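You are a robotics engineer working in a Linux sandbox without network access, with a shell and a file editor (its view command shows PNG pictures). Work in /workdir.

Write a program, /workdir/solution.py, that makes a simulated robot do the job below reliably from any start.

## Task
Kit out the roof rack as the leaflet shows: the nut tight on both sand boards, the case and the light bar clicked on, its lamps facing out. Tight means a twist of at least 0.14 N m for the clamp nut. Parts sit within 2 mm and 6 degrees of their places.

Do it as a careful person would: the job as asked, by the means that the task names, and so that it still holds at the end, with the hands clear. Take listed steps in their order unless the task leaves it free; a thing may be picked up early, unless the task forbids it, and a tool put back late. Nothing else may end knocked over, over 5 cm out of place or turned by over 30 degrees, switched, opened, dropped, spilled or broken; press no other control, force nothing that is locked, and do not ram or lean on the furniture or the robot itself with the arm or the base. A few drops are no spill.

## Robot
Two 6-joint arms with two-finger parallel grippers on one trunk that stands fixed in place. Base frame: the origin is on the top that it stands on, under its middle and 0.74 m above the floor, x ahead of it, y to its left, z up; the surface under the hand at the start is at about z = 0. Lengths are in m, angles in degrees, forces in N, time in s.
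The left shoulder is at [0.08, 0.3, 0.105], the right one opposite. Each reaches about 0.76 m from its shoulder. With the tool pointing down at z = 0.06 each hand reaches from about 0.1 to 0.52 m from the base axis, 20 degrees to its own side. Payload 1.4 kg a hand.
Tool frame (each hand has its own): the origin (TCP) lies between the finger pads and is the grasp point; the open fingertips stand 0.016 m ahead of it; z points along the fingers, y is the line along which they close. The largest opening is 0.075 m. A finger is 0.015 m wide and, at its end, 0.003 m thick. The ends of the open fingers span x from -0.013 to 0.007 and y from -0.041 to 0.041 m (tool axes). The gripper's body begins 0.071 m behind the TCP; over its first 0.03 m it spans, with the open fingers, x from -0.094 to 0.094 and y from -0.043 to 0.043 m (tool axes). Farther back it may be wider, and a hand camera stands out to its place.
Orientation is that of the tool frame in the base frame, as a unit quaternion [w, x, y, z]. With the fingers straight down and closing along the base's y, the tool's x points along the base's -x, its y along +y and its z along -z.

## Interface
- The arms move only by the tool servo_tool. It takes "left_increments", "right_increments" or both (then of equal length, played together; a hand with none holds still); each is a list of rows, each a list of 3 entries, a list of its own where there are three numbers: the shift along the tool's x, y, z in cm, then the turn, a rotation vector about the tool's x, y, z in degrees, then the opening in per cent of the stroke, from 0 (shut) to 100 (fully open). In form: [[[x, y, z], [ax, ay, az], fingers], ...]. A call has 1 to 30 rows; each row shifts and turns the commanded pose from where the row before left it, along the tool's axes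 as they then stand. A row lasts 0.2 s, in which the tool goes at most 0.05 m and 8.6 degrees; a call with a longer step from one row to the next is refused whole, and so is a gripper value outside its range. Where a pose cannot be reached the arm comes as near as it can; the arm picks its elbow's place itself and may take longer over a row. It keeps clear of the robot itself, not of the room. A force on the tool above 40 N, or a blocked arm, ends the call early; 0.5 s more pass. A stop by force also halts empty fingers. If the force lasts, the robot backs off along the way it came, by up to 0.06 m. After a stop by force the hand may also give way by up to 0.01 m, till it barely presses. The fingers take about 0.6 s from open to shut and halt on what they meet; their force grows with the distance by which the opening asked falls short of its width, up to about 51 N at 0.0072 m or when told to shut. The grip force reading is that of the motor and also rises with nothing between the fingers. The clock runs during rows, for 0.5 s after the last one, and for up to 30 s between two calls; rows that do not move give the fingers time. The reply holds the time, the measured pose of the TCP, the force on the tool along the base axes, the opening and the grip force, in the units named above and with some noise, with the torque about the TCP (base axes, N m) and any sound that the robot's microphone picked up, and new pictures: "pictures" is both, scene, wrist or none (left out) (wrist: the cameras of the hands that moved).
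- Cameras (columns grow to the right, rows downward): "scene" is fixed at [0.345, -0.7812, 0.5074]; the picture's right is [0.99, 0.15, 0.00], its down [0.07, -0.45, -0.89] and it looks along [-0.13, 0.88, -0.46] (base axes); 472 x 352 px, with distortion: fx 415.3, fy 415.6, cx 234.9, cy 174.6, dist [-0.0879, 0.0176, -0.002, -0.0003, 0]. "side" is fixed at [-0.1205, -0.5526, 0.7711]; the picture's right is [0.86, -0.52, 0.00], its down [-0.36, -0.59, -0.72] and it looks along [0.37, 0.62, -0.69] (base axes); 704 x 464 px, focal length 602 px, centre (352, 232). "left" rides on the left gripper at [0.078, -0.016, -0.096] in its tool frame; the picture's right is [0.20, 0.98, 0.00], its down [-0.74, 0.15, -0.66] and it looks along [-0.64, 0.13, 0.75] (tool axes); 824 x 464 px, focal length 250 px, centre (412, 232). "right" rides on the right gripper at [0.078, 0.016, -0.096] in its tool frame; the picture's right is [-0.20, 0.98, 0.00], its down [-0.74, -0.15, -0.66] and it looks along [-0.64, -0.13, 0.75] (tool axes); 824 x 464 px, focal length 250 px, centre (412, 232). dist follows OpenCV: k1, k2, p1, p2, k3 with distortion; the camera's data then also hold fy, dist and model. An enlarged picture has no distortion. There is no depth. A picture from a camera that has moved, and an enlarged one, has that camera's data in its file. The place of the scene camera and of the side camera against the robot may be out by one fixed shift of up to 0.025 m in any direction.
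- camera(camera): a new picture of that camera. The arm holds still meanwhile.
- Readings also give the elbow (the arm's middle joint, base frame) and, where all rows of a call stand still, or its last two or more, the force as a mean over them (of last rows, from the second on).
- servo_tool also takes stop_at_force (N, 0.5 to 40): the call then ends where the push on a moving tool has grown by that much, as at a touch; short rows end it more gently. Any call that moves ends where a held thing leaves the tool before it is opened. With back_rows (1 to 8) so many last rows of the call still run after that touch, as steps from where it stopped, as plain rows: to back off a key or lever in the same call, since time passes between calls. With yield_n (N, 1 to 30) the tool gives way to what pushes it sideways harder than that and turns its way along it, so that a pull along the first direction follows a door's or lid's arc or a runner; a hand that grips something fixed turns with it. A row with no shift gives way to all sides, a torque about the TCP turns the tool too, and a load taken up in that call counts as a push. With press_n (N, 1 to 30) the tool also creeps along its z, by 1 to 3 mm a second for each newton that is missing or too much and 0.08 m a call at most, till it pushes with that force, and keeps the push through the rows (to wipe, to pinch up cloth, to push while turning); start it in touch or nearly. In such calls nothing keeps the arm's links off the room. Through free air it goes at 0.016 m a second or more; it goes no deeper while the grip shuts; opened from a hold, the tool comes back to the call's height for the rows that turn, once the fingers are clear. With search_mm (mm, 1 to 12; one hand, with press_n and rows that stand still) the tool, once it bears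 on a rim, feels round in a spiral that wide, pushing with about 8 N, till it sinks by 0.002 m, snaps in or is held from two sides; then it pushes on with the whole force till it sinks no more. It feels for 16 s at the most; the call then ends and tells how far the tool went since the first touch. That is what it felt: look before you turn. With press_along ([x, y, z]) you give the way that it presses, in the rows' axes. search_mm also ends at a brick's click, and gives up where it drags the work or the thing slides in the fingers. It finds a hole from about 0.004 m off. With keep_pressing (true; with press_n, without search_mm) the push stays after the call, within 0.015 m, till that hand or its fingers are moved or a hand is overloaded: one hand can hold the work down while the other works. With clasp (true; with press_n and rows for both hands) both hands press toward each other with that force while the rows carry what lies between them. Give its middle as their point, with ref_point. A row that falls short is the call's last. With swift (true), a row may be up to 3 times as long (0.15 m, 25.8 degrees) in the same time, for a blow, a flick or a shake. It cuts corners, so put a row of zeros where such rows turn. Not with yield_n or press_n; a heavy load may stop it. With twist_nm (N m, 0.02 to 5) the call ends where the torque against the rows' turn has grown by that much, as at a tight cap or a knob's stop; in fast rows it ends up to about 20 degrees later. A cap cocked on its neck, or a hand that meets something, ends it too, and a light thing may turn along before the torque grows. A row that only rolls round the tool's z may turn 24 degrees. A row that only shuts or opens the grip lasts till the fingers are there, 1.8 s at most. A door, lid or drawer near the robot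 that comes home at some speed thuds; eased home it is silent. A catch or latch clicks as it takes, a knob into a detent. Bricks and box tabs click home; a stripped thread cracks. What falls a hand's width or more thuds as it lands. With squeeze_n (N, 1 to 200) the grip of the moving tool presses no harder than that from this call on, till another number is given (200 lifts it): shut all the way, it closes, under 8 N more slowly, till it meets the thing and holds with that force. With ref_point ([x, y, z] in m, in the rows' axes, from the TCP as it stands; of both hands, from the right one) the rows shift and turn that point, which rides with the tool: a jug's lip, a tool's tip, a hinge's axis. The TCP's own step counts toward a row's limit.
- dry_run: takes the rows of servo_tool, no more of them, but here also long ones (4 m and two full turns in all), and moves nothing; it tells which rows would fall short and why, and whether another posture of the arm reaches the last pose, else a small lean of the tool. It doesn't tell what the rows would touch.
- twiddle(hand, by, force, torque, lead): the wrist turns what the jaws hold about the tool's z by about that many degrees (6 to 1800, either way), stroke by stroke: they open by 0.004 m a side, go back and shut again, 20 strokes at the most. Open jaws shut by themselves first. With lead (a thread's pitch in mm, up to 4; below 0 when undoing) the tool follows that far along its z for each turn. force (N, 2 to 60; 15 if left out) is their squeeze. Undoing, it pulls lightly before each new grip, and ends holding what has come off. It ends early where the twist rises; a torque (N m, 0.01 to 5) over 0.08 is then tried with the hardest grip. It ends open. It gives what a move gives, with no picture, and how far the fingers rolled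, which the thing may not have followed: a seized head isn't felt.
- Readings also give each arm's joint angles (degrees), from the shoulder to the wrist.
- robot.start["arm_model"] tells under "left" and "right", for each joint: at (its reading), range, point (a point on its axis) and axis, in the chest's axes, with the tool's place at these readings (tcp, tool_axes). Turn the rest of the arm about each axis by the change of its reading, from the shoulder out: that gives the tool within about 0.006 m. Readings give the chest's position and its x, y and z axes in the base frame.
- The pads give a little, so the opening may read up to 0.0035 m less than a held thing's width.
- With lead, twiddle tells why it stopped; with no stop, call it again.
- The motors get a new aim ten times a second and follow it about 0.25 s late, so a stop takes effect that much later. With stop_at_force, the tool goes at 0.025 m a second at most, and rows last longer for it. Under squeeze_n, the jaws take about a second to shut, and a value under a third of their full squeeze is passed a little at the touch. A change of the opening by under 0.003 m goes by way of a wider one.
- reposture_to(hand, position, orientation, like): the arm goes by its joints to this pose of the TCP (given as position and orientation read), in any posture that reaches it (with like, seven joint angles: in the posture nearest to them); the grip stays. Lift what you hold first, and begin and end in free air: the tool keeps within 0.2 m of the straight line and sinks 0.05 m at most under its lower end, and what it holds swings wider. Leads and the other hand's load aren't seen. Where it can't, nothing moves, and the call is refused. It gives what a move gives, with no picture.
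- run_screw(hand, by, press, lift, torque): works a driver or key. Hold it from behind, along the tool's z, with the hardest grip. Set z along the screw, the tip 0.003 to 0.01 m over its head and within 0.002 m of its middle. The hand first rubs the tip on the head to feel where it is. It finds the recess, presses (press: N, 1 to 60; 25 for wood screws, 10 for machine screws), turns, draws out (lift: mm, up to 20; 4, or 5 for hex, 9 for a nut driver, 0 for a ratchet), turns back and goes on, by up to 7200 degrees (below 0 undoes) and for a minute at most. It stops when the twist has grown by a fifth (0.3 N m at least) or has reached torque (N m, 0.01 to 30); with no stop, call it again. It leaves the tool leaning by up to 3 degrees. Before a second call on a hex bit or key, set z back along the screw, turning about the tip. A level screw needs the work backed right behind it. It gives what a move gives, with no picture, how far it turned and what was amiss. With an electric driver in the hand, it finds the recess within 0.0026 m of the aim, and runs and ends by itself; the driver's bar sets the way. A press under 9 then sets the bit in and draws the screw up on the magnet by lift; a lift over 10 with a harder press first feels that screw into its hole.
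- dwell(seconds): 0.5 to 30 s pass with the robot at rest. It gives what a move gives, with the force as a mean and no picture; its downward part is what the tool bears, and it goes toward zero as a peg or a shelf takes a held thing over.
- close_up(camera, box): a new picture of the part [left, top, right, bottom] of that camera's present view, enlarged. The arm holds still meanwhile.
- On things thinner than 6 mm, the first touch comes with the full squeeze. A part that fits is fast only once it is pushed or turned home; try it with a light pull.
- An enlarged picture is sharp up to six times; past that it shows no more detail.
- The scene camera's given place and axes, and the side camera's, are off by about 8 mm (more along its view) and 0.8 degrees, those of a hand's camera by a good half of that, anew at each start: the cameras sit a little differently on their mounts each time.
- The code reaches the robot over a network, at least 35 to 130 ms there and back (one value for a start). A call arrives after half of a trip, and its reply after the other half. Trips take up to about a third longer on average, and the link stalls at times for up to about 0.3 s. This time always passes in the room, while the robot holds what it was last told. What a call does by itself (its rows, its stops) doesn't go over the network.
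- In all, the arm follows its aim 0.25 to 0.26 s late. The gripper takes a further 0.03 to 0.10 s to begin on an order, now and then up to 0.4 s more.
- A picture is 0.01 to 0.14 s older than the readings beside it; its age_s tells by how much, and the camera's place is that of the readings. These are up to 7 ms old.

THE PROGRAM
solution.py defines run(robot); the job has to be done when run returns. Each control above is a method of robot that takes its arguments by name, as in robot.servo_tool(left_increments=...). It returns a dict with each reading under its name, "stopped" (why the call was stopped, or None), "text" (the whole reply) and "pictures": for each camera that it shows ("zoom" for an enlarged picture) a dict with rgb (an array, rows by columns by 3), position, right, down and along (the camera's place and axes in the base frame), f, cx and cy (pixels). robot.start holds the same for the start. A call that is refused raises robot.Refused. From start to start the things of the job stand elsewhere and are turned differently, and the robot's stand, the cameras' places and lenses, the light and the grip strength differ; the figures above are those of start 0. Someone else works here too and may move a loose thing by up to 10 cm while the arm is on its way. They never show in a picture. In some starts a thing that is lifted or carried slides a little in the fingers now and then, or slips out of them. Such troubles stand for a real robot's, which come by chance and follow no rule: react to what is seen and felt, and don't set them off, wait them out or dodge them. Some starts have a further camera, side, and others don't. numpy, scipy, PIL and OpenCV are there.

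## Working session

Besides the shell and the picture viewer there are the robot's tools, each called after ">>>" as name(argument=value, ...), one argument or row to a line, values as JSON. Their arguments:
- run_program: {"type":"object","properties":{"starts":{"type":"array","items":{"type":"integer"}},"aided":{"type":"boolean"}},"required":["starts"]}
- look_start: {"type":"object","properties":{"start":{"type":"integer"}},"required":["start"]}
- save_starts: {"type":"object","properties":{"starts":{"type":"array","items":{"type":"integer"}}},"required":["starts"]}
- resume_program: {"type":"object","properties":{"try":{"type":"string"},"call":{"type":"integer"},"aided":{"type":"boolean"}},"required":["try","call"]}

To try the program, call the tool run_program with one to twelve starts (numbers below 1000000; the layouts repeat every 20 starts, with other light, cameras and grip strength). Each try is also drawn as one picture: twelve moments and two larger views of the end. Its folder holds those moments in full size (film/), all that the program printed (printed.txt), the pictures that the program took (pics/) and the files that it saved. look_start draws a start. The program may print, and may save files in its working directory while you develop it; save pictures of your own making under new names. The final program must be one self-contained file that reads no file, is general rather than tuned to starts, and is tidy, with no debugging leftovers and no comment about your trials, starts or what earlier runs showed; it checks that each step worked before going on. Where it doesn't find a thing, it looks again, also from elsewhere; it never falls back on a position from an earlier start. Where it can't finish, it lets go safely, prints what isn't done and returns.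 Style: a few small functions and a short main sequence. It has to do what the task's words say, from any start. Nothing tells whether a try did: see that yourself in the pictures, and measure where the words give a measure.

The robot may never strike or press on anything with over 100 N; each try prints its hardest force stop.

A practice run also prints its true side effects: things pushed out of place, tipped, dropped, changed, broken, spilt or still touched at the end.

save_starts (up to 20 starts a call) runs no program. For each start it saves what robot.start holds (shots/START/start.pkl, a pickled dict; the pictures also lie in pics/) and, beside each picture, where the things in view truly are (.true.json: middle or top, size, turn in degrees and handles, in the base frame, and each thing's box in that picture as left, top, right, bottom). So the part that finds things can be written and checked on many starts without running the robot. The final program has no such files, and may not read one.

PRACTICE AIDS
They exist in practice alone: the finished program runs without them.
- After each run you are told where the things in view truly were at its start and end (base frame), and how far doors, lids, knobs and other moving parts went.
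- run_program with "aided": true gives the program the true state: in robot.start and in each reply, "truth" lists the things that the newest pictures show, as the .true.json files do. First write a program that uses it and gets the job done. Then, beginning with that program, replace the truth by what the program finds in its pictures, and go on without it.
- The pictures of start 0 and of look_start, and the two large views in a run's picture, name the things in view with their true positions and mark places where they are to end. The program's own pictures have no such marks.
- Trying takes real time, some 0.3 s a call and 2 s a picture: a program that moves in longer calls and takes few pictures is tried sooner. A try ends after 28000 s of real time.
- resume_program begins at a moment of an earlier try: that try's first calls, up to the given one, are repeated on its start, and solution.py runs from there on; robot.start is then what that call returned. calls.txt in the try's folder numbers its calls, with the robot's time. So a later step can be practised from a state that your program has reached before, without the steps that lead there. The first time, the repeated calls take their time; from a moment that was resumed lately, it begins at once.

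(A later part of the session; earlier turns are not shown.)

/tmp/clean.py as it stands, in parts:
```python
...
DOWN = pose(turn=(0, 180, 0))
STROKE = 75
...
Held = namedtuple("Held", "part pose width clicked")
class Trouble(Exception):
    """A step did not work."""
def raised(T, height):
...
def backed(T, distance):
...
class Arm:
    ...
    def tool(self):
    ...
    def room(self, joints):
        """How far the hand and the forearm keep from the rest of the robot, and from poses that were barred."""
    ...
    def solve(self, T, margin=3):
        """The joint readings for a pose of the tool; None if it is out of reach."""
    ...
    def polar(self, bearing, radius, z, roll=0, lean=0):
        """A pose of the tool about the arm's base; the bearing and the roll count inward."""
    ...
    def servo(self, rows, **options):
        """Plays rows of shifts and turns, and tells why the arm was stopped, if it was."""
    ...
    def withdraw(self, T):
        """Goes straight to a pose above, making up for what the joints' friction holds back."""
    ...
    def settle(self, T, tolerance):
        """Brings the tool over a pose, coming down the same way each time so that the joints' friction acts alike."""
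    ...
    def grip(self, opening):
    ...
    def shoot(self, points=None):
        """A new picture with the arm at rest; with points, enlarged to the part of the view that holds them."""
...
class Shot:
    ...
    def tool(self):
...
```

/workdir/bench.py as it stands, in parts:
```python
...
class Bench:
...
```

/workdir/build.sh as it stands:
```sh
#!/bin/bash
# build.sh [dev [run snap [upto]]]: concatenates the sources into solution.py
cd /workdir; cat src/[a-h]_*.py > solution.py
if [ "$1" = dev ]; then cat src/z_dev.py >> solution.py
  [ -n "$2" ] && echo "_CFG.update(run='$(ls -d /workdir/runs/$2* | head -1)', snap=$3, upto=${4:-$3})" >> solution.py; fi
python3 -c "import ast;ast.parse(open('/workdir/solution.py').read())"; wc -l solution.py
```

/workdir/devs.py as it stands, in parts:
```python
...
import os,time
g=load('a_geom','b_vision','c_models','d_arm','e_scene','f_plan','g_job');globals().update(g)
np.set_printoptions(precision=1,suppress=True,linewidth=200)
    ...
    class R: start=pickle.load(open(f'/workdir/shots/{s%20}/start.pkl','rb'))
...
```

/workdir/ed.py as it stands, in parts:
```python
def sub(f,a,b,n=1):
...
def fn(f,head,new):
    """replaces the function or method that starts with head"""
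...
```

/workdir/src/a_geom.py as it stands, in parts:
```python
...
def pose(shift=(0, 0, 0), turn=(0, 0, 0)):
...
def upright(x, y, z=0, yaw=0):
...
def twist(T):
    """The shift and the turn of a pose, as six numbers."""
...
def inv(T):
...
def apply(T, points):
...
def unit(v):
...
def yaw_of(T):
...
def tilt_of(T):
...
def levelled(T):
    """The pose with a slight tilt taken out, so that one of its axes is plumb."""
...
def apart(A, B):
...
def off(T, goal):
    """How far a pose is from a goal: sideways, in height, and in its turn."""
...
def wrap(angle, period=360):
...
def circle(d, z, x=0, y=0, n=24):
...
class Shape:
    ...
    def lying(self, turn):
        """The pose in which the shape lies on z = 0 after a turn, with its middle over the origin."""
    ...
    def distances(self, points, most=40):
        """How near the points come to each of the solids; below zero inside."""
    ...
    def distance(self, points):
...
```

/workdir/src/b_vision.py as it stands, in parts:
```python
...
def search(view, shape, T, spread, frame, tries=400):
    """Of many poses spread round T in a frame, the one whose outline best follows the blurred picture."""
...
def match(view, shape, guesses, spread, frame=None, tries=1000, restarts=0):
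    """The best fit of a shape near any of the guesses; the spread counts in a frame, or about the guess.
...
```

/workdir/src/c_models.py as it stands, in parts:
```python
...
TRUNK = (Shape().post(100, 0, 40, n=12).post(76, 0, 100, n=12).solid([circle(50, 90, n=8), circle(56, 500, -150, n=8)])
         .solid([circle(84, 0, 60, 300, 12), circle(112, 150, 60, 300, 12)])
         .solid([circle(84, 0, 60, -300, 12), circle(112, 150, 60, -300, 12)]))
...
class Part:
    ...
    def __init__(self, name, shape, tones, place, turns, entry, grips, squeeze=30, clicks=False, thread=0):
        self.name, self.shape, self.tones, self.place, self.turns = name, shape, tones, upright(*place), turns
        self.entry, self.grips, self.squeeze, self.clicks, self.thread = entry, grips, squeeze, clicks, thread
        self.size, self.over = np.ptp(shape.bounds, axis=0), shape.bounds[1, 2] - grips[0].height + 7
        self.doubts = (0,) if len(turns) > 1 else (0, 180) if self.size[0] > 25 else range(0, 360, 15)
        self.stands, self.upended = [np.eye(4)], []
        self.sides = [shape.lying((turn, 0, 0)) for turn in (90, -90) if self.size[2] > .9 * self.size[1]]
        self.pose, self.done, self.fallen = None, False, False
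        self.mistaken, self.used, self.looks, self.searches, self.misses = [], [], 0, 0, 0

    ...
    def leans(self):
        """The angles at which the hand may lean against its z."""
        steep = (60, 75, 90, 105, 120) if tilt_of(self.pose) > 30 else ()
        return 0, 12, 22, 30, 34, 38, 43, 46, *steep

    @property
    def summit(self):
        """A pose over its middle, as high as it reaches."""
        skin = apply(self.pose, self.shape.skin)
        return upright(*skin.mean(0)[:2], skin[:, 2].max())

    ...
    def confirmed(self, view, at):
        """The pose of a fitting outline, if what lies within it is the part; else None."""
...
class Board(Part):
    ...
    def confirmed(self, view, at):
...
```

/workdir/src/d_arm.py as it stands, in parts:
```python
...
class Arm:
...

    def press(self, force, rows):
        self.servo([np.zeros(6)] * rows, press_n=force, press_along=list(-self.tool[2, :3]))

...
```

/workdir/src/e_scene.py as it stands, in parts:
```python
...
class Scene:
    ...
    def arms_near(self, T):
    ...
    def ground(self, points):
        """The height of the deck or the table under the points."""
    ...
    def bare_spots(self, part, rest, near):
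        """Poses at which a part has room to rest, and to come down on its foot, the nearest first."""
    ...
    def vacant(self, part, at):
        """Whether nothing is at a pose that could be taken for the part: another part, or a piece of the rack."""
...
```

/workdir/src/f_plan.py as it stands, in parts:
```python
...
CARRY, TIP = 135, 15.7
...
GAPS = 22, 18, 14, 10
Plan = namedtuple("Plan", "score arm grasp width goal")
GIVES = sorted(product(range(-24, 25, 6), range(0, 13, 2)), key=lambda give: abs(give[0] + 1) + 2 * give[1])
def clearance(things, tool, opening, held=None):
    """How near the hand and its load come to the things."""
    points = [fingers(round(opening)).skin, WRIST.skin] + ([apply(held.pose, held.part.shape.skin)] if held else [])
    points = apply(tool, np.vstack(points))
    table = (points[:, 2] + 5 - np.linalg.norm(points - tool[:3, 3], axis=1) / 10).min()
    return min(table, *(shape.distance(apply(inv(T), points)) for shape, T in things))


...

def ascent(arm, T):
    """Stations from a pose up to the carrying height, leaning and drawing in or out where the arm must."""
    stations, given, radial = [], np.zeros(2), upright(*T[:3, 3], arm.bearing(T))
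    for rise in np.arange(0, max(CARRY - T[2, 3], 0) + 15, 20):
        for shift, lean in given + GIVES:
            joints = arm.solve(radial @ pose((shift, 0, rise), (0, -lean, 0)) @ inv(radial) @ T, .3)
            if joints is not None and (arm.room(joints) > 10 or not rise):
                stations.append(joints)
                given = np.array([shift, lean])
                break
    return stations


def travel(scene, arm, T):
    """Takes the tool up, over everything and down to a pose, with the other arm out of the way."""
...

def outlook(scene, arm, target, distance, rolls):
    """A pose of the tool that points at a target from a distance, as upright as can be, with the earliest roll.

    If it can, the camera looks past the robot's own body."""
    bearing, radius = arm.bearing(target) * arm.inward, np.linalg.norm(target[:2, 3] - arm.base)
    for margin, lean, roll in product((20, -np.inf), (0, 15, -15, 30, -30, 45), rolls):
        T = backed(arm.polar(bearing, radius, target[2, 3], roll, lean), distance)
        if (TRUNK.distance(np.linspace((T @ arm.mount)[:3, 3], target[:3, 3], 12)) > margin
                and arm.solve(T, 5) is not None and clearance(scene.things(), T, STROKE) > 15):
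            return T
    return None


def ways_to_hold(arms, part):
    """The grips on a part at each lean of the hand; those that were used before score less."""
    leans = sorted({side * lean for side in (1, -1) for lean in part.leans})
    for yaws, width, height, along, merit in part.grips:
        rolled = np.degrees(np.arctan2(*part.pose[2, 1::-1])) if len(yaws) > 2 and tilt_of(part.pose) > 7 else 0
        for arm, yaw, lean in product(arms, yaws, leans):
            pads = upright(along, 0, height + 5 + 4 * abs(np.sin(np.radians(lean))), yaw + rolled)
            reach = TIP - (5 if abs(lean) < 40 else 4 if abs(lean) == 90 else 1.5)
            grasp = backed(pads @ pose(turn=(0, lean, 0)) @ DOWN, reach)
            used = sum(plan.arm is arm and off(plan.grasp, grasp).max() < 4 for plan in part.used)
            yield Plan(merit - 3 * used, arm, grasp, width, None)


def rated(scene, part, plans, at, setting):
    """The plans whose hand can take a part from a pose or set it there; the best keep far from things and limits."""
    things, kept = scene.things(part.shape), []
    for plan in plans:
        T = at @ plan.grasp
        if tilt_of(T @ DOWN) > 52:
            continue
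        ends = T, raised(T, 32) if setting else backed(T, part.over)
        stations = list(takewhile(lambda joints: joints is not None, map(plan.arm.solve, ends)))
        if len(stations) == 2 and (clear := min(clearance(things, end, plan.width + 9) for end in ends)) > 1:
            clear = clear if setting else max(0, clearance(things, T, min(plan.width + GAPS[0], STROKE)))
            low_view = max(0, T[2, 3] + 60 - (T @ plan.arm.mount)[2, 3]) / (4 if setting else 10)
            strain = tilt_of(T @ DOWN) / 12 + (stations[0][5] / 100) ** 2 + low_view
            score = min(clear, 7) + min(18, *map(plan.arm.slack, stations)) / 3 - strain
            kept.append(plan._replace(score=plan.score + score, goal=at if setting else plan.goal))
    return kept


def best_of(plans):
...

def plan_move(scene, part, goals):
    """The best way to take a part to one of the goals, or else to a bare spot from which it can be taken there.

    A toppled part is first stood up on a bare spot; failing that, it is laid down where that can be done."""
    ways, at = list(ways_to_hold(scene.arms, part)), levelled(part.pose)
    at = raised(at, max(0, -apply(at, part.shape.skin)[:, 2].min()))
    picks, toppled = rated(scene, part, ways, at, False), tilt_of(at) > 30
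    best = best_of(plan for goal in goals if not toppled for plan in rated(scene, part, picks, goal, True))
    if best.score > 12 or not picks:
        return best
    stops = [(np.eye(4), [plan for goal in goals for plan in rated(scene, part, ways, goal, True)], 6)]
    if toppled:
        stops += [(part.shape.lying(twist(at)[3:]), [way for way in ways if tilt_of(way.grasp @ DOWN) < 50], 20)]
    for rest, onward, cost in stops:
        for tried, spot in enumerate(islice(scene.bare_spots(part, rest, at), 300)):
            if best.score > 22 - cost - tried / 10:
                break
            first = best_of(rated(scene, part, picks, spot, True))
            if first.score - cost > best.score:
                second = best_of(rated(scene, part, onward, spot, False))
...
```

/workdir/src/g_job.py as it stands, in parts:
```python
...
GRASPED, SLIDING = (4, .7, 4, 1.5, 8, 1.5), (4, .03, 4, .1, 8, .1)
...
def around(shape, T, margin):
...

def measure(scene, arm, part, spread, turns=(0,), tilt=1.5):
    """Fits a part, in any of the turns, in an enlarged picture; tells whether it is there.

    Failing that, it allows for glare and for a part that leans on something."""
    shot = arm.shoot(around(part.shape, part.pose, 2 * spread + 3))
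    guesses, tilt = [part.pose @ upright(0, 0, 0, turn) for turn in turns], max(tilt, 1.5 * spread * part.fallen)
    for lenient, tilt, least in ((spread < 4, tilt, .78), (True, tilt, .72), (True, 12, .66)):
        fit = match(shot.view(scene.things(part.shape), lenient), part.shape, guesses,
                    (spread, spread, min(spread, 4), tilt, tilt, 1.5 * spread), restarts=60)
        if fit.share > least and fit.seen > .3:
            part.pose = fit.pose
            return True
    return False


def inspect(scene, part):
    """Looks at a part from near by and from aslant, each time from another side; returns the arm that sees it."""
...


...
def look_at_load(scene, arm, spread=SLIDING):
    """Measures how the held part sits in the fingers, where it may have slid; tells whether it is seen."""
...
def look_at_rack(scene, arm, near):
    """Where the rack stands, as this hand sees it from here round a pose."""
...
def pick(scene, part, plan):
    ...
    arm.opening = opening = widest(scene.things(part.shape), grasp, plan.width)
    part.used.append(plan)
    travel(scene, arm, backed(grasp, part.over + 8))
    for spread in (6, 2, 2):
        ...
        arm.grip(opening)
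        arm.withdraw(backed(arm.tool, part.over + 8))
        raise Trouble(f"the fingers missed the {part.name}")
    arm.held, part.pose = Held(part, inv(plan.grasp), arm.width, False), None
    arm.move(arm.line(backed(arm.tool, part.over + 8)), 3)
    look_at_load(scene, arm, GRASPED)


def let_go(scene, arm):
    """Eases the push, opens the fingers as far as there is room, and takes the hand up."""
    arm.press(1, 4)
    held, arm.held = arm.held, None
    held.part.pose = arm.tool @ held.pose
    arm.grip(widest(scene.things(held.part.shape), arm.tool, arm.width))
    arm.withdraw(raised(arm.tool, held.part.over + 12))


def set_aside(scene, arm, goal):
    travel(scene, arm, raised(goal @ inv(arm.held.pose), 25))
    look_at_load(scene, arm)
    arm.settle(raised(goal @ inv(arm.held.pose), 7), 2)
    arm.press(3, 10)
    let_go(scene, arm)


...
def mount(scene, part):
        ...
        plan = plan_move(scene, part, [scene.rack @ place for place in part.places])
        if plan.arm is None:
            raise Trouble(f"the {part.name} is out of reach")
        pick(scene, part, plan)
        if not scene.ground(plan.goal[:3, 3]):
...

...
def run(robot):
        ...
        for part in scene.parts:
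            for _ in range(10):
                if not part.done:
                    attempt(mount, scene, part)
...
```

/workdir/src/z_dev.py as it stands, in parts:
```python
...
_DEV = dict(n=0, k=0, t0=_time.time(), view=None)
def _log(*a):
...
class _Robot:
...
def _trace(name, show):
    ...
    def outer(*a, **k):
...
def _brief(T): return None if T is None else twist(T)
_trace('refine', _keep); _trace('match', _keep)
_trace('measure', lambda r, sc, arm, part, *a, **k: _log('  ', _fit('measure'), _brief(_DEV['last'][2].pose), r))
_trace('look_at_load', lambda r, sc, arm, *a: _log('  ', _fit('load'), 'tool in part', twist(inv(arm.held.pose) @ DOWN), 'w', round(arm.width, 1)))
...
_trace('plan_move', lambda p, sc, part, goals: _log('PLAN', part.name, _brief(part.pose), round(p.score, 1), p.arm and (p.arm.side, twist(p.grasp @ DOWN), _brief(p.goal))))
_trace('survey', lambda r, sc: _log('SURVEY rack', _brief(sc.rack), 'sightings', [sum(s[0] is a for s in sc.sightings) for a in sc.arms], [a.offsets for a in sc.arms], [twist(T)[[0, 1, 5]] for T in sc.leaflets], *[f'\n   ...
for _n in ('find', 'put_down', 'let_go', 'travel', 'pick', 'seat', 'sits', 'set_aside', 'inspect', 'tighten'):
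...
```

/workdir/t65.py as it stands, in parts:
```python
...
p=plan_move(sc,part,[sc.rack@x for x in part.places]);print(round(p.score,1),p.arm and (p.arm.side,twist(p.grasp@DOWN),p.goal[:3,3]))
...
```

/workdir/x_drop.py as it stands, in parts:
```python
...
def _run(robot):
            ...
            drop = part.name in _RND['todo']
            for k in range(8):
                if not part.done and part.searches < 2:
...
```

```bash
cd /workdir; cat t68.py; python3 t68.py 030 | cut -c1-170
```

```text
import lg,glob,re,sys,os
import numpy as np
# state of each dropped part afterwards
NM=dict(board='sand board', nut='clamp nut', bar='light bar', case='model cargo case', box='model cool box', can='model jerry can', extinguisher='model extinguisher')
for run in sorted(glob.glob(f'runs/{sys.argv[1]}*')):
    name=os.path.basename(run);L=lg.read(name);print(name[4:])
    for l in open(run+'/log.txt'):
        if m:=re.match(r'\[(\d+).*DROPPED (.*?) \[(.*)\]',l):
            n=int(m[1]);at=np.array(m[3].split(),float);got=None
            for e in L[n+1:n+120]:
                c=[t for t in (e[2].get('truth') or ()) if t['name']==NM[m[2].split()[-1]]]
                if c: got=sorted(c,key=lambda t:np.hypot(*(np.array(t['centre'][:2])*1000-at[:2])));break
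            print('  ',n,m[2][:12],at.round(),'->',*[([round(x*1000) for x in t['centre']],t.get('yaw'),t.get('tilt')) for t in got or ()][:2])
start61
   102 first sand b [291. -68.  87.] -> ([330, -61, 32], -97.0, 0) ([383, 141, 17], 24.0, 0)
   126 first sand b [291. -70. 134.] -> ([330, -63, 32], -97.0, 0) ([383, 141, 17], 24.0, 0)
   208 second sand  [288. -70. 156.] -> ([289, -65, 37], -90.0, 0) ([357, -40, 36], -136.0, 166)
   230 second sand  [355. -61. 126.] -> ([353, -50, 37], -130.0, 161) ([289, -65, 37], -90.0, 0)
start62
   105 first sand b [272. 196. 142.] -> ([255, 203, 17], -4.0, 0) ([260, 261, 17], -5.0, 0)
   125 first sand b [273. 196. 143.] -> ([254, 203, 17], -4.0, 0) ([260, 261, 17], -5.0, 0)
   191 second sand  [280. 256. 142.] -> ([260, 263, 17], -5.0, 0) ([188, 36, 37], -90.0, 0)
   213 second sand  [237.  70. 146.] -> ([188, 36, 37], -90.0, 0) ([241, 134, 33], -75.0, 6)
start63
   102 first sand b [291. 252. 155.] -> ([268, 247, 17], 10.0, 0) ([281, 277, 21], -2.0, 9)
   579 second sand  [290.  40. 147.] -> ([321, 91, 35], -120.0, 5) ([275, 204, 5], 14.0, 5)
   615 second sand  [287.  94. 154.] -> ([284, 110, 39], -47.0, 9) ([321, 91, 35], -120.0, 5)
start64
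   105 first sand b [264. 242. 142.] -> ([269, 234, 17], -19.0, 0) ([292, 288, 17], -19.0, 0)
   127 first sand b [292.  40. 108.] -> ([344, 39, 37], -112.0, 161) ([292, 288, 17], -19.0, 0)
   233 second sand  [306. 250. 150.] -> ([288, 294, 30], -7.0, 90) ([288, 35, 37], -90.0, 180)
start65
   107 first sand b [ 291. -264.  127.] -> ([158, -248, 3], -66.0, 180) ([172, -45, 17], -24.0, 0)
   269 second sand  [ 281. -242.  147.] -> ([267, -232, 35], 88.0, 12) ([158, -248, 3], -66.0, 180)
   298 second sand  [ 265. -216.   50.] -> ([267, -229, 35], 88.0, 12) ([158, -248, 3], -66.0, 180)
start66
   105 first sand b [326. 213. 139.] -> ([310, 215, 17], -10.0, 0) ([322, 272, 17], -10.0, 0)
   127 first sand b [322.  90. 152.] -> ([316, 117, 32], -66.0, 0) ([322, 272, 17], -10.0, 0)
   201 second sand  [342. 194. 149.] -> ([323, 239, 17], -22.0, 0) ([289, 36, 37], -90.0, 0)
   224 second sand  [307.  35. 139.] -> ([288, 35, 37], -90.0, 0) ([329, 71, 32], -98.0, 0)
start69
   104 first sand b [301.  92. 153.] -> ([310, 170, 8], 180.0, 18) ([269, 284, 17], 21.0, 0)
   218 first sand b [279. 175. 136.] -> ([292, 177, 8], -161.0, 9) ([269, 284, 17], 21.0, 0)
   278 second sand  [290.  36. 147.] -> ([287, 35, 37], 90.0, 0) ([323, 94, 32], -86.0, 180)
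   301 second sand  [291.  58. 154.] -> ([287, 35, 37], 90.0, 0) ([330, 94, 32], -95.0, 180)
start71
   104 first sand b [274. 136. 120.] -> ([265, 132, 17], 3.0, 0) ([275, 183, 17], 0.0, 0)
   123 first sand b [305. -56. 154.] -> ([341, 51, 27], -67.0, 25) ([273, 184, 17], -1.0, 0)
   276 second sand  [319.  16. 168.] -> ([332, 92, 8], 21.0, 175) ([288, -64, 37], -90.0, 0)
   391 second sand  [316.   9. 156.] -> ([333, 82, 3], -3.0, 0) ([288, -64, 37], -90.0, 0)
start72
   106 first sand b [272. 304. 149.] -> ([251, 342, 17], -31.0, 0) ([255, 419, 17], -21.0, 0)
   125 first sand b [284. 140. 153.] -> ([332, 210, 32], -82.0, 180) ([253, 416, 17], -21.0, 0)
   198 second sand  [263. 392. 146.] -> ([249, 414, 17], -22.0, 0) ([288, 135, 37], -90.0, 180)
   221 second sand  [286. 134.  89.] -> ([288, 135, 37], -90.0, 180) ([361, 139, 37], -134.0, 160)
start74
   106 first sand b [223. 272. 123.] -> ([227, 267, 17], -27.0, 0) ([255, 317, 17], -27.0, 0)
   128 first sand b [263. 141. 156.] -> ([278, 192, 7], -18.0, 14) ([255, 317, 17], -27.0, 0)
   191 second sand  [291. 195. 154.] -> ([273, 177, 3], 0.0, 0) ([284, 257, 12], -38.0, 9)
   226 second sand  [285. 236. 142.] -> ([294, 253, 11], -35.0, 8) ([273, 177, 3], 0.0, 0)
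start75
   103 first sand b [297. -65. 130.] -> ([375, 80, 3], -1.0, 180) ([252, 175, 17], 10.0, 0)
   165 second sand  [299. -65.  83.] -> ([365, -64, 40], -95.0, 3) ([375, 80, 3], -1.0, 180)
   189 second sand  [298. -67. 105.] -> ([375, -50, 40], -70.0, 3) ([375, 80, 3], -1.0, 180)
start77
   106 first sand b [295. 116. 148.] -> ([317, 155, 32], -78.0, 0) ([227, 304, 17], 10.0, 0)
   127 first sand b [282.  91. 138.] -> ([324, 106, 32], -86.0, 180) ([227, 304, 17], 10.0, 0)
   199 second sand  [251. 270. 152.] -> ([252, 272, 10], 10.0, 27) ([289, 84, 37], -90.0, 180)
   248 second sand  [283. 235. 143.] -> ([269, 260, 3], -12.0, 0) ([289, 84, 37], -90.0, 180)
```

```bash
cd /workdir; cat > e6.py <<'EOF'
from ed import *
sub('c_models','''        steep = (60, 75, 90, 105, 120) if tilt_of(self.pose) > 30 else ()
        return 0, 12, 22, 30, 34, 38, 43, 46, *steep

    @property
    def summit(self):
        """A pose over its middle, as high as it reaches."""
        skin = apply(self.pose, self.shape.skin)
''','''        return 0, 12, 22, 30, 34, 38, 43, 46, *((60, 75, 90, 105, 120) if self.on_side else ())

    @property
    def on_side(self):
        return 30 < tilt_of(self.pose) < 150

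    def summit(self, along=0):
        """A pose on top of it as it lies, at a place along its length."""
        skin = apply(self.pose, self.shape.skin[np.abs(self.shape.skin[:, 0] - along) < 24])
''')
sub('f_plan','''    return min(table, *(shape.distance(apply(inv(T), points)) for shape, T in things))''',
'''    return min([table, *(shape.distance(apply(inv(T), points)) for shape, T in things)])''')
fn('f_plan','def ascent','''
def ascent(arm, T):
    """Stations from a pose up to the carrying height, leaning and drawing in or out where the arm must."""
    stations, given, radial = [], np.zeros(2), upright(*T[:3, 3], arm.bearing(T))
    foot = apply(T @ arm.held.pose, arm.held.part.shape.skin)[:, 2].min() if arm.held else CARRY
    for rise in np.arange(0, max(CARRY - T[2, 3], CARRY - 50 - foot, 0) + 15, 20):
        for shift, lean in given + GIVES:
            joints = arm.solve(radial @ pose((shift, 0, rise), (0, -lean, 0)) @ inv(radial) @ T, .3)
            if joints is not None and (arm.room(joints) > 10 or not rise):
                stations.append(joints)
                given = np.array([shift, lean])
                break
    return stations
''')
fn('f_plan','def outlook','''
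def aims(arm, target, rolls):
    """Poses of the tool at a target: the upright ones first, and of those the ones with the earliest roll."""
    bearing, radius = arm.bearing(target) * arm.inward, np.linalg.norm(target[:2, 3] - arm.base)
    return [arm.polar(bearing, radius, target[2, 3], roll, lean) for lean in (0, 15, -15, 30, -30, 45) for roll in rolls]


def outlook(scene, arm, target, distance, rolls):
    """A pose of the tool that points at a target from a distance; if it can, the camera looks past the robot."""
    for margin, aim in product((20, -np.inf), aims(arm, target, rolls)):
        T = backed(aim, distance)
        if (TRUNK.distance(np.linspace((T @ arm.mount)[:3, 3], target[:3, 3], 12)) > margin
                and arm.solve(T, 5) is not None and clearance(scene.things(), T, STROKE) > 15):
            return T
    return None
''')
fn('f_plan','def ways_to_hold','''
def ways_to_hold(arms, part):
    """The grips on a part at each lean of the hand; those that were used before score less."""
    leans = sorted({side * lean for side in (1, -1) for lean in part.leans})
    for yaws, width, height, along, merit, roll in part.grips:
        rolled = np.degrees(np.arctan2(*part.pose[2, 1::-1])) if len(yaws) > 2 and tilt_of(part.pose) > 7 else 0
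        base = inv(part.shape.lying((roll, 0, 0))) if roll else np.eye(4)
        for arm, yaw, lean in product(arms, yaws, leans):
            pads = base @ upright(along, 0, height + 5 + 4 * abs(np.sin(np.radians(lean))), yaw + rolled)
            reach = TIP - (5 if abs(lean) < 40 or not part.on_side else 4 if abs(lean) == 90 else 1.5)
            grasp = backed(pads @ pose(turn=(0, lean, 0)) @ DOWN, reach)
            used = sum(plan.arm is arm and off(plan.grasp, grasp).max() < 4 for plan in part.used)
            yield Plan(merit - 3 * used, arm, grasp, width, None)
''')
fn('f_plan','def rated','''
def rated(scene, part, plans, at, setting):
    """The plans whose hand can take a part from a pose or set it there; the best keep far from things and limits."""
    things, kept = scene.things(part.shape), []
    for plan in plans:
        T = at @ plan.grasp
        if not aloft(T, plan.width) or clearance(things, T, plan.width) < -.5:
            continue
        ends = T, raised(T, 32) if setting else backed(T, part.over)
        stations = list(takewhile(lambda joints: joints is not None, map(plan.arm.solve, ends)))
        if len(stations) == 2 and (clear := min(clearance(things, end, plan.width + 9) for end in ends)) > 1:
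            clear = clear if setting else max(0, clearance(things, T, min(plan.width + GAPS[0], STROKE)))
            low_view = max(0, T[2, 3] + 60 - (T @ plan.arm.mount)[2, 3]) / (4 if setting else 10)
            strain = tilt_of(T @ DOWN) / 12 + (stations[0][5] / 100) ** 2 + low_view
            score = min(clear, 7) + min(18, *map(plan.arm.slack, stations)) / 3 - strain
            kept.append(plan._replace(score=plan.score + score, goal=at if setting else plan.goal))
    return kept
''')
sub('f_plan','''def rated(''','''def aloft(T, width):
    """Whether the hand comes from above and keeps off the table."""
    return tilt_of(T @ DOWN) < 72 and clearance([], T, width) > 1


def rated(''')
fn('f_plan','def plan_move','''
def stops(scene, part, at, ways, goals):
    """How a part may be put down on its way: as it then rests, as it ends, the grips that lead on, and at what cost."""
    onward = [plan for goal in goals for plan in rated(scene, part, ways, goal, True)]
    yield np.eye(4), np.eye(4), onward, 6
    if tilt_of(at) > 30:
        yield from ((rest, np.eye(4), onward, 12) for rest in part.upended)
        righting = [way for way in ways if any(aloft(rest @ way.grasp, way.width) for rest in [np.eye(4), *part.upended])]
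        yield *[part.shape.lying(twist(at)[3:])] * 2, righting, 20


def plan_move(scene, part, goals):
    """The best way to take a part to one of the goals, or else to a bare spot from which it can be taken there.

    A toppled part is first stood up, or tipped over, on a bare spot; failing that, it is laid where that can be done."""
    ways, at = list(ways_to_hold(scene.arms, part)), settled(part)
    picks = rated(scene, part, ways, at, False)
    best = best_of(plan for goal in goals if tilt_of(at) < 30 for plan in rated(scene, part, picks, goal, True))
    for rest, end, onward, cost in stops(scene, part, at, ways, goals) if picks and best.score < 12 else ():
        fitting = [plan for plan in picks if aloft(rest @ plan.grasp, plan.width)]
        for tried, spot in enumerate(islice(scene.bare_spots(part, rest, at), 300 if fitting and onward else 0)):
            if best.score > 22 - cost - tried / 10:
                break
            first = best_of(rated(scene, part, fitting, spot, True))
            if first.score - cost > best.score:
                second = best_of(rated(scene, part, onward, spot @ inv(rest) @ end, False))
                best = best_of([best, first._replace(score=min(first.score, second.score) - cost)])
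    return best


def free_shifts(things, part):
    """The shifts along which a part can slide without coming up against anything."""
    def gaps(shift):
        skin = apply(part.pose, part.shape.skin) + shift
        return np.concatenate([shape.distances(apply(inv(T), skin)) for shape, T in things])

    least = np.minimum(gaps(0), 4) - 1.5
    for way in circle(2, 0, n=12):
        steps = takewhile(lambda shift: (gaps(shift) > least).all(), np.outer(range(5, 81, 5), unit(way)))
        yield from islice(steps, 5, None, 5)


def touches(scene, part, shift):
    """The arms, with the poses of their shut fingers on top of a part, that can slide it by a shift."""
    things, ends = scene.things(part.shape), np.outer((0, .5, 1, 0), shift) + np.outer((0, 0, 0, 25), (0, 0, 1))
    for along, arm in product(np.multiply((0, .3, -.3), part.size[0]), scene.arms_near(part.pose)):
        for aim in aims(arm, part.summit(along), (0, 45, -45, 90, -90)):
            tools = [pose(end) @ backed(aim, TIP) for end in ends]
            if all(clearance(things, T, 0) > 2 and arm.solve(T) is not None for T in tools):
                yield arm, tools[0]


def plan_drag(scene, part):
    """The way to slide a part under the fingertips to where it is best picked up; each time another way."""
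    ways, plans = list(ways_to_hold(scene.arms, part)), []
    for shift in free_shifts(scene.things(part.shape), part):
        for arm, touch in islice(touches(scene, part, shift), 1):
            picks = [plan.score for plan in rated(scene, part, ways[::2], pose(shift) @ settled(part), False)]
            repeats = sum(unit(shift) @ unit(earlier) > .8 for earlier in part.drags)
            merit = max(picks, default=-20) + min(len(picks), 60) / 10 - np.linalg.norm(shift) / 25 - 6 * repeats
            plans.append(Plan(merit, arm, touch, 0, shift))
    return best_of(plans)
''')
sub('f_plan','''def stops(''','''def settled(part):
    """A part's pose, levelled and not below the table."""
    at = levelled(part.pose)
    return raised(at, max(0, -apply(at, part.shape.skin)[:, 2].min()))


def stops(''')
sub('c_models','self.mistaken, self.used, self.looks, self.searches, self.misses = [], [], 0, 0, 0','self.mistaken, self.used, self.drags, self.looks, self.searches, self.misses = [], [], [], 0, 0, 0')
# job
fn('g_job','def measure','''
def measure(scene, arm, part, spread, turns=(0,), tilt=1.5):
    """Fits a part, in any of the turns, in an enlarged picture; returns the view if the part is there.

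    Failing that, it allows for glare and for a part that leans on something."""
    shot = arm.shoot(around(part.shape, part.pose, 2 * spread + 3))
    guesses, tilt = [part.pose @ upright(0, 0, 0, turn) for turn in turns], max(tilt, 1.5 * spread * part.fallen)
    for lenient, tilt, least in ((spread < 4, tilt, .78), (True, tilt, .72), (True, 12, .66)):
        view = shot.view(scene.things(part.shape), lenient)
        fit = match(view, part.shape, guesses, (spread, spread, min(spread, 4), tilt, tilt, 1.5 * spread), restarts=60)
        if fit.share > least and fit.seen > .3:
            part.pose = fit.pose
            return view
    return None
''')
fn('g_job','def inspect','''
def approach(scene, part):
    """Takes an open hand to where it sees a part from near by and from aslant, each time from another side."""
    side, part.looks = (0, 70, -70)[part.looks % 3], part.looks + 1
    for arm in scene.arms_near(part.pose):
        aslant = (yaw_of(part.pose) + 45 - arm.bearing(part.pose)) * arm.inward
        rolls = sorted(range(-105, 106, 15), key=lambda roll: abs(wrap(roll - aslant, 90)) + abs(roll - side) / 8)
        if (T := outlook(scene, arm, part.summit(), 90 if part.fallen else 65, rolls)) is not None:
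            travel(scene, arm, T)
            if part.fallen:
                arm.grip(STROKE)
            return arm
    return None


def inspect(scene, part):
    """Follows a part to where it lies now and measures it; returns the arm that sees it."""
    for _ in range(2):
        if not (arm := approach(scene, part)):
            return None
        expected = part.pose
        scene.spot([arm.shoot()], [part])
        part.pose = levelled(expected if part.pose is None else part.pose)
        if apart(part.pose, expected) < 40:
            break
    view = measure(scene, arm, part, 4, part.doubts)
    if view is None or (at := part.confirmed(view, part.pose) if part.fallen else part.pose) is None:
        return None
    part.pose = scene.rack @ inv(look_at_rack(scene, arm, at)) @ at if scene.ground(at[:3, 3]) else at
    return arm if scene.vacant(part, part.pose) else None
''')
sub('g_job','''        arm.withdraw(backed(arm.tool, part.over + 8))
        raise Trouble(f"the fingers missed the {part.name}")
    arm.held, part.pose = Held(part, inv(plan.grasp), arm.width, False), None
''','''        arm.withdraw(backed(arm.tool, part.over + 8))
        raise Trouble(f"the fingers missed the {part.name}")
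    arm.held, part.pose = Held(part, inv(plan.grasp), arm.width, False), None
''')
sub('g_job','''    part.used.append(plan)
''','''    part.used, part.misses = [*part.used, plan], part.misses + 1
''')
sub('g_job','''    look_at_load(scene, arm, GRASPED)

''','''    look_at_load(scene, arm, GRASPED)
    part.misses = 0


def drag(scene, part):
    """Slides a part that the fingers cannot take to where they can."""
    _, arm, touch, _, shift = plan_drag(scene, part)
    if arm is None:
        raise Trouble(f"the {part.name} is out of reach")
    part.drags, part.misses, part.fallen, arm.opening = [*part.drags, shift], 0, True, 0
    travel(scene, arm, raised(touch, 20))
    arm.settle(raised(touch, 10), 2)
    arm.press(4, 10)
    steps = int(np.linalg.norm(shift) / 3)
    arm.press(4, steps, shift / steps)
    part.pose = pose(shift) @ part.pose
    arm.withdraw(raised(arm.tool, 30))

''')
fn('d_arm','def press','''
    def press(self, force, rows, shift=(0, 0, 0)):
        """Presses down for so many rows, each with a shift along the table."""
        turn = self.tool[:3, :3]
        self.servo([np.r_[shift @ turn, 0, 0, 0]] * rows, press_n=force, press_along=list(-turn[2]))
''')
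sub('g_job','''        if plan.arm is None:
            raise Trouble(f"the {part.name} is out of reach")
        pick(''','''        if plan.arm is None or part.misses > 2 - part.fallen:
            return drag(scene, part)
        pick(''')
sub('g_job','for _ in range(10):\n                if not part.done','for _ in range(16):\n                if not part.done')
sub('z_dev',"""_brief(_DEV['last'][2].pose), r))""","""_brief(_DEV['last'][2].pose), r is not None))""")
sub('z_dev',"""_trace('survey',""","""_trace('plan_drag', lambda p, sc, part: _log('DRAG', part.name, _brief(part.pose), round(p.score, 1), p.arm and (p.arm.side, twist(p.grasp @ DOWN), p.goal)))
_trace('survey',""")
EOF
python3 e6.py; ./build.sh; cat devs.py | head -20; grep -h "PLAN" runs/028*/log.txt | python3 -c "
import sys,re,collections
c=collections.Counter()
for l in sys.stdin:
    m=re.search(r'PLAN (.*?) \[.*?array\(\[(.*?)\]',l)
    if m:
        import numpy as np
        from scipy.spatial.transform import Rotation as R
        v=np.array(m[2].split(','),float);t=np.degrees(np.arccos(R.from_rotvec(np.radians(v[3:])).as_matrix()[2,2]))
        c[m[1],round(t)]+=1
print(sorted(c.items()))"
```

```text
1529 solution.py
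from dev import *
import os,time
g=load('a_geom','b_vision','c_models','d_arm','e_scene','f_plan','g_job');globals().update(g)
np.set_printoptions(precision=1,suppress=True,linewidth=200)
def truth(layout):
    seen=[]
    for f in sorted(glob.glob(f'/workdir/shots/{layout%20}/pics/*.true.json')):
        d=json.load(open(f))
        for t in (d if isinstance(d,list) else d.get('things',d.get('truth'))):
            if not any(s['name']==t['name'] and np.allclose(s['centre'],t['centre'],atol=.003) for s in seen): seen.append(t)
    return seen
def survey_shots(s):
    d=f'/workdir/runs/009_start{s}/pics/';out=[];arms=[]
    class R: start=pickle.load(open(f'/workdir/shots/{s%20}/start.pkl','rb'))
    for h in('right','left'):
        p=R.start['pictures'][h]=picfile(d+'000_'+h);W=campose(p)@inv(nominal(h))
        R.start[h+'_position']=W[:3,3]/1000;R.start[h+'_orientation']=np.roll(Rotation.from_matrix(W[:3,:3]).as_quat(),1)
        A=Arm(R,h);arms.append(A)
        for f in sorted(glob.glob(d+f'*_{h}.png')):
            p=picfile(f[:-4]);A.joints=A.solve(campose(p)@inv(nominal(h)),-10);sh=A.shot(p);sh.name=os.path.basename(f)[:-4];out.append(sh)
[(('cargo case', 0), 4), (('cargo case', 12), 3), (('cargo case', 22), 4), (('clamp nut', 0), 8), (('clamp nut', 12), 2), (('clamp nut', 22), 1), (('cool box', 0), 6), (('cool box', 12), 3), (('cool box', 22), 1), (('cool box', 38), 1), (('extinguisher', 0), 4), (('extinguisher', 12), 4), (('extinguisher', 22), 1), (('first sand board', 0), 9), (('first sand board', 12), 4), (('green jerry can', 0), 6), (('green jerry can', 12), 3), (('green jerry can', 30), 1), (('light bar', 0), 3), (('light bar', 12), 3), (('light bar', 22), 3), (('light bar', 30), 2), (('red jerry can', 0), 7), (('red jerry can', 12), 2), (('red jerry can',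 22), 1), (('second sand board', 0), 6), (('second sand board', 12), 3), (('second sand board', 22), 2), (('second sand board', 43), 1)]
```

```bash
cd /workdir; cat > t74.py <<'EOF'
from bench import *
import sys
cases=[(65,209,0,(158,-248,3),-66,180),(69,None,1,(323,94,32.5),-86,180),(75,None,0,(375,80,3),-1,180),(74,None,0,(273,177,3),0,0),(72,None,0,(332,210,32.5),-82,180),(77,None,1,(269,260,3),-12,180),(71,None,1,(333,82,3),-3,180),(64,None,1,(300,330,16),-7,90),(77,None,1,(300,-300,3),70,180),(77,None,1,(400,-200,3),10,180)]
for s,snap,i,c,yaw,tilt in cases[int(sys.argv[1])::2]:
    sn=sorted(int(f.split('_')[-1][:-4]) for f in glob.glob(f'runs/030_start{s}/snap_*'))
    b=Bench(f'030_start{s}',sn[0]);sc=b.scene;p=sc.parts[i]
    if i: sc.parts[0].pose=sc.rack@sc.parts[0].place;sc.parts[0].done=True
    p.pose=upright(*c,yaw)@pose(turn=(tilt,0,0))@pose((0,0,-3.1));p.fallen=True
    t=time.time();plan=plan_move(sc,p,[sc.rack@q for q in p.places])
    print(s,c,yaw,tilt,'rack',twist(sc.rack)[[0,1,5]],'->',round(plan.score,1),plan.arm and (plan.arm.side,plan.grasp[:3,3],'pick tilt',round(tilt_of(p.pose@plan.grasp@DOWN)),'goal',plan.goal[:3,3],round(tilt_of(plan.goal)),'set tilt',round(tilt_of(plan.goal@plan.grasp@DOWN)),plan.arm.solve(p.pose@plan.grasp),plan.arm.solve(plan.goal@plan.grasp)),f'{time.time()-t:.0f}s',flush=True)
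    if plan.arm is None:
        t=time.time();d=plan_drag(sc,p);print('   drag',round(d.score,1),d.arm and (d.arm.side,d.grasp[:3,3],round(tilt_of(d.grasp@DOWN)),d.goal),f'{time.time()-t:.0f}s',flush=True)
EOF
export OMP_NUM_THREADS=1; python3 t74.py 0 > o1.txt 2>&1 & python3 t74.py 1 > o2.txt 2>&1; wait; cat o1.txt o2.txt
```

```text
65 (158, -248, 3) -66 180 rack [ 290.9 -262.8    0.9] -> -24.7 ('right', array([-49. ,   0. , -12.3]), 'pick tilt', 22, 'goal', array([302. ,  24. ,   5.6]), 180, 'set tilt', 22, array([ 77.5,  -2.3, 140.8,  60.3, 100.1, -32.1]), array([ 73.3,  23.3, 108.7,  44.8, 109.5, -99. ])) 17s
75 (375, 80, 3) -1 180 rack [296.5 -65.6  -0.3] -> -inf None 3s
   drag 11.8 ('left', array([375. ,  80. ,  21.2]), 0, array([-26.,  15.,   0.])) 34s
72 (332, 210, 32.5) -82 180 rack [283.3 131.5  -0.2] -> -6.0 ('left', array([-52.7,   0. , -11.2]), 'pick tilt', 46, 'goal', array([390.2, 320. ,  50.8]), 65, 'set tilt', 69, array([-11.6,   2.2, 125. ,  54.9,  44.5, -95. ]), array([-41. ,  26.9, 116.5,  61. ,  23.8,  62. ])) 143s
71 (333, 82, 3) -3 180 rack [303.3 -59.2   1.7] -> -inf None 2s
   drag 12.5 ('left', array([333. ,  82. ,  21.2]), 0, array([-15.,  26.,   0.])) 29s
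77 (300, -300, 3) 70 180 rack [280.6  91.1   1.9] -> -14.3 ('right', array([-52.7,   0. , -11.2]), 'pick tilt', 46, 'goal', array([ 318.2, -272. ,   50.8]), 65, 'set tilt', 69, array([ -35.7,    3.9,  131.3,   59.6,   47.6, -110.7]), array([-44.3,  13.9, 137.1,  60.2,  26.4,  56.4])) 224s
69 (323, 94, 32.5) -86 180 rack [289.4  37.4   1. ] -> -9.7 ('left', array([-52.7,   0. , -11.2]), 'pick tilt', 46, 'goal', array([141.8,  68. ,  50.8]), 65, 'set tilt', 69, array([ 14.9,  -2.5, 130.4,  32.7,  46.2, -64.2]), array([ 17.5,   9.2, 142.9,  57. ,  23.8,  57.5])) 56s
74 (273, 177, 3) 0 0 rack [240.2  37.5   0.7] -> -inf None 1s
   drag 10.0 ('left', array([273. , 177. ,  21.2]), 0, array([15., 26.,  0.])) 40s
77 (269, 260, 3) -12 180 rack [280.6  91.1   1.9] -> -24.1 ('left', array([ -0. ,   0. , -11.6]), 'pick tilt', 0, 'goal', array([446. , 276. ,   5.6]), 180, 'set tilt', 0, array([ 12.6,   2.7, 126.7,  46.7,  89.5,  -0.1]), array([ 6. , 38.9, 76.9, 60.3, 89.5, -6.7])) 43s
64 (300, 330, 16) -7 90 rack [290.3  39.1   1.2] -> -inf None 0s
   drag -21.2 ('left', array([300. , 330. ,  47.7]), 0, array([30.,  0.,  0.])) 2s
77 (400, -200, 3) 10 180 rack [280.6  91.1   1.9] -> -23.8 ('right', array([ -0. ,   0. , -11.6]), 'pick tilt', 0, 'goal', array([ 302. , -552. ,    5.6]), 180, 'set tilt', 0, array([14.9, 31.3, 89.1, 59.6, 91.7,  5.8]), array([-47.4,  30.3,  90.8,  58.9,  91.7,   3.6])) 177s
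```

```bash
cd /workdir; python3 - <<'EOF'
from ed import *
sub('f_plan','''            repeats = sum(unit(shift) @ unit(earlier) > .8 for earlier in part.drags)
            merit = max(picks, default=-20) + min(len(picks), 60) / 10 - np.linalg.norm(shift) / 25 - 6 * repeats
            plans.append(Plan(merit, arm, touch, 0, shift))''','''            repeats = sum(unit(shift) @ unit(earlier) > .8 for earlier in part.drags)
            cost = np.linalg.norm(shift) / 25 + 6 * repeats + 10 * unit(shift) @ part.pose[:3, 2]
            plans.append(Plan(max(picks, default=-20) + min(len(picks), 60) / 10 - cost, arm, touch, 0, shift))''')
sub('f_plan','''to where it is best picked up; each time another way."""''','''to where it is best picked up; each time another way.

    A part on its side is slid towards its foot, which may tip it upright."""''')
EOF
for s in 69 75 74 64 72; do echo $s $(ls runs/030_start$s | grep snap | sed 's/snap_//;s/.pkl//' | sort -n | tr '\n' ' '); done; tail -3 runs/030_start75/calls.txt; ls runs/030_start75 | grep -v "ov_\|snap"
cat > mk.sh <<'EOF'
#!/bin/bash
# mk.sh RUN SNAP "cfg": dev build with the drop harness, resumed from a snapshot
cd /workdir; if [ "$1" = - ]; then ./build.sh dev; else ./build.sh dev $1 $2; fi; cat x_drop.py >> solution.py; echo "_CFG.update($3)" >> solution.py
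EOF
chmod +x mk.sh; grep "DROPPED\|MOUNT" runs/030_start75/log.txt | head
```

```text
69 84 104 218 258 278 301
75 84 103 114 121 126 131 136 141 146 165 189
74 85 106 128 133 138 155 160 166 171 191 199 226 276 320 365 412
64 85 105 127 206 233
72 85 106 125 178 198 221
235 435.3 s close_up
236 441.1 s servo_tool
237 442.0 s servo_tool
calls.txt
film
film.png
log.pkl
log.txt
pics
printed.txt
solution.py
[84|641s] #### MOUNT first sand board
[103|719s] DROPPED first sand board [296.8 -65.2 129.5]
[103|719s] #### MOUNT first sand board
[114|794s] #### MOUNT first sand board
[121|818s] #### MOUNT first sand board
[126|837s] #### MOUNT first sand board
[131|857s] #### MOUNT first sand board
[136|877s] #### MOUNT first sand board
[141|894s] #### MOUNT first sand board
[146|913s] #### MOUNT second sand board
```

```bash
cd /workdir; ./mk.sh 030_start75 103 "p=0,parts=1"; sed -i 's/for k in range(8):/for k in range(_CFG.get("tries", 10)):/' x_drop.py; ./mk.sh 030_start75 103 "p=0,parts=1,tries=6"
```

```text
1685 solution.py
1685 solution.py
```

>>> resume_program(
  try="030_start75",
  call=103,
  aided=true,
)

```text
start 75: the program ran to its end; ended at 398 s after 90 calls; force stops 0; side effects: none; picture: runs/031_start75/film.png
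truly, at the start (base frame, m): sand board middle [0.252, 0.175, 0.017], turned 10.0 degrees; sand board middle [0.263, 0.117, 0.017], turned 10.0 degrees; model jerry can middle [0.202, -0.392, 0.024], turned 170.0 degrees; model jerry can middle [0.132, -0.068, 0.024], turned 53.0 degrees; model extinguisher middle [0.248, -0.37, 0.022], turned -143.0 degrees; model cool box middle [0.214, -0.287, 0.016], turned 114.0 degrees; clamp nut middle [0.467, 0.097, 0.006], turned 173.0 degrees; model cargo case middle [0.415, -0.348, 0.015], turned -19.0 degrees; light bar middle [0.198, 0.245, 0.011], turned -89.0 degrees; spur gear middle [0.351, 0.322, 0.02], turned -90.0 degrees; input gear middle [0.351, 0.398, 0.032], turned -90.0 degrees; gear block middle [0.313, 0.36, 0.006], turned -90.0 degrees; output gear middle [0.275, 0.322, 0.027], turned -90.0 degrees; thumb nut middle [0.423, 0.43, 0.006], turned -90.0 degrees; idler gear middle [0.275, 0.398, 0.027], turned -90.0 degrees; board rest middle [0.257, 0.146, 0.007], turned 10.0 degrees
truly, at the end (base frame, m): sand board middle [0.252, 0.175, 0.017], turned 10.0 degrees; sand board middle [0.288, -0.065, 0.037], turned -90.0 degrees; model jerry can middle [0.202, -0.392, 0.024], turned 170.0 degrees; model jerry can middle [0.132, -0.068, 0.024], turned 53.0 degrees; model extinguisher middle [0.248, -0.37, 0.022], turned -143.0 degrees; model cool box middle [0.214, -0.287, 0.016], turned 114.0 degrees; clamp nut middle [0.467, 0.097, 0.006], turned 173.0 degrees; model cargo case middle [0.415, -0.348, 0.015], turned -19.0 degrees; light bar middle [0.198, 0.245, 0.011], turned -89.0 degrees; idler gear middle [0.275, 0.398, 0.027], turned -90.0 degrees; input gear middle [0.351, 0.398, 0.032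], turned -90.0 degrees; gear block middle [0.313, 0.36, 0.006], turned -90.0 degrees; top plate middle [0.405, 0.56, 0.005], turned -87.0 degrees; output gear middle [0.275, 0.322, 0.027], turned -90.0 degrees; thumb nut middle [0.423, 0.43, 0.006], turned -90.0 degrees; spur gear middle [0.351, 0.322, 0.02], turned -90.0 degrees
[]
```

```bash
cd /workdir; cut -c1-260 runs/031_start75/log.txt | grep -v "   move\| off " | head -90
```

```text
[103|143s] #### MOUNT first sand board
[114|184s]    measure share 0.98 n 160 seen 1.00 [ 338.3  -17.2   37.3 -136.  -117.7   -1. ] True
[116|187s]    rack share 0.91 n 693 seen 0.63
[116|187s]  = inspect right
[116|187s]    FOUND [338.7 -18.6  36.2 135.9 117.6   0.2] tilt 180 TRUTH [(116, array([252., 175.,  17.]), 10.0, 0), (116, array([330., -18.,  32.]), -98.0, 180)]
[116|286s] PLAN first sand board [338.7 -18.6  36.2 135.9 117.6   0.2] -9.5 ('left', array([ 52.7,   0. , -11.2,  -0. , 134. ,   0. ]), array([141.8, 556. ,  50.8, -33.9, -58.7, -53.2]))
[120|312s]    measure share 0.98 n 43 seen 0.92 [336.6 -20.2  34.5 135.7 117.7  -0.2] True
[124|318s]    measure share 0.89 n 35 seen 0.61 [338.1 -20.1  34.1 135.3 118.1  -0.1] True
[126|322s]    CALL servo_tool {'squeeze_n': 30} t 270.0 [([0.3407, 0.0339, 0.0431], [0.6, 0.2, 1.1], 0.04, -59.6)] | stopped: None | 
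[129|327s]    load share 1.00 n 50 seen 0.63 tool in part [ 53.9   0.2 -10.7   0.6 133.8   0.3] w 31.1
[129|327s]  = pick 
[133|344s]    load share 1.00 n 50 seen 0.63 tool in part [ 54.1   0.2 -10.7   0.6 133.7   0.3] w 31.1
[136|352s]    CALL servo_tool {'press_n': 3} t 289.3 [([0.1579, 0.5276, 0.0976], [0.9, 0.2, 4.3], 0.02, -72.7)] | stopped: None | 
[137|354s]    CALL servo_tool {'press_n': 1} t 290.6 [([0.158, 0.5278, 0.0973], [0.7, 0.3, 4.1], 0.0, -72.7)] | stopped: None | 
[139|356s]  = set_aside 
[139|356s] #### MOUNT first sand board
[145|384s]    measure share 0.15 n 6 seen 1.00 [140.  558.3  53.  -34.4 -53.5 -52.5] False
[145|384s]  = inspect 
[151|404s]    measure share 1.00 n 166 seen 1.00 [145.  551.3   0.4   1.7   0.  120.8] True
[151|404s]  = inspect left
[151|404s]    FOUND [145.  551.3   0.4   1.7   0.  120.8] tilt 1 TRUTH [(151, array([252., 175.,  17.]), 10.0, 0), (151, array([143., 549.,   3.]), 121.0, 0)]
[151|408s] PLAN first sand board [145.  551.3   0.4   1.7   0.  120.8] 19.5 ('left', array([ -2.2,   0. ,  17.8,   0. , -12. ,   0. ]), array([296.5, -65.6,  34. ,  -0. ,  -0. , -90.3]))
[154|418s]    measure share 1.00 n 124 seen 1.00 [143.5 550.7  -0.3   2.4   0.1 121. ] True
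[157|422s]    measure share 1.00 n 120 seen 1.00 [143.2 550.9  -0.1   2.4  -0.1 121.1] True
[159|426s]    CALL servo_tool {'squeeze_n': 30} t 345.6 [([0.1432, 0.5407, 0.0188], [1.0, -0.5, 4.0], -0.02, 47.8)] | stopped: None | 
[162|430s]    load share 1.00 n 94 seen 0.74 tool in part [ -2.7   0.1  18.9  -0.3 -10.5  -0.1] w 31.4
[162|430s]  = pick 
[166|447s]    load share 0.99 n 93 seen 0.73 tool in part [ -2.5   0.1  18.7  -0.3 -10.4  -0.1] w 31.4
[168|451s]    rack share 0.96 n 486 seen 0.47 [ 1.4 -1.1  1.5 -0.1 -0.7 -0. ] LOAD AT [  0.8 -23.6  27.2   0.2   2.4   0.8]
[176|468s]    load share 1.00 n 93 seen 0.73 tool in part [ -2.4   0.1  18.5  -0.3 -10.6  -0.2] w 31.4
[178|472s]    rack share 0.87 n 353 seen 0.40 [ 0.5 -0.2  0.4 -0.1 -0.3  0.2] LOAD AT [-0.3 -0.2 27.9 -0.1  0.  -0.2]
[179|476s]    CALL servo_tool {'press_n': 5} t 379.2 [([0.2924, -0.0598, 0.0528], [2.8, -5.5, 6.0], -0.03, -33.1)] | stopped: None | 
[181|480s]    load share 1.00 n 66 seen 0.53 tool in part [ -2.5   0.1  18.5  -0.3 -10.7  -0.2] w 31.4
[183|483s]    rack share 0.83 n 334 seen 0.45 [ 0.5 -0.4  0.1 -0.  -0.4  0.1] LOAD AT [ 0.3  0.2  0.2 -0.1 -0.1 -0.1]
[183|483s]  = seat 
[184|486s]    CALL servo_tool {'press_n': 1} t 383.6 [([0.2923, -0.0598, 0.0529], [1.1, -3.4, 5.3], 0.01, -33.1)] | stopped: None | 
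[189|493s]    rack share 0.84 n 410 seen 0.53 [ 1.  -0.6  0.5 -0.2 -0.5  0.1]
[191|497s]    measure share 1.00 n 98 seen 0.80 [295.8 -66.5  35.1  -0.3  -0.4 -90.4] True
[191|497s]  = sits True
[193|503s] END 397.5
```

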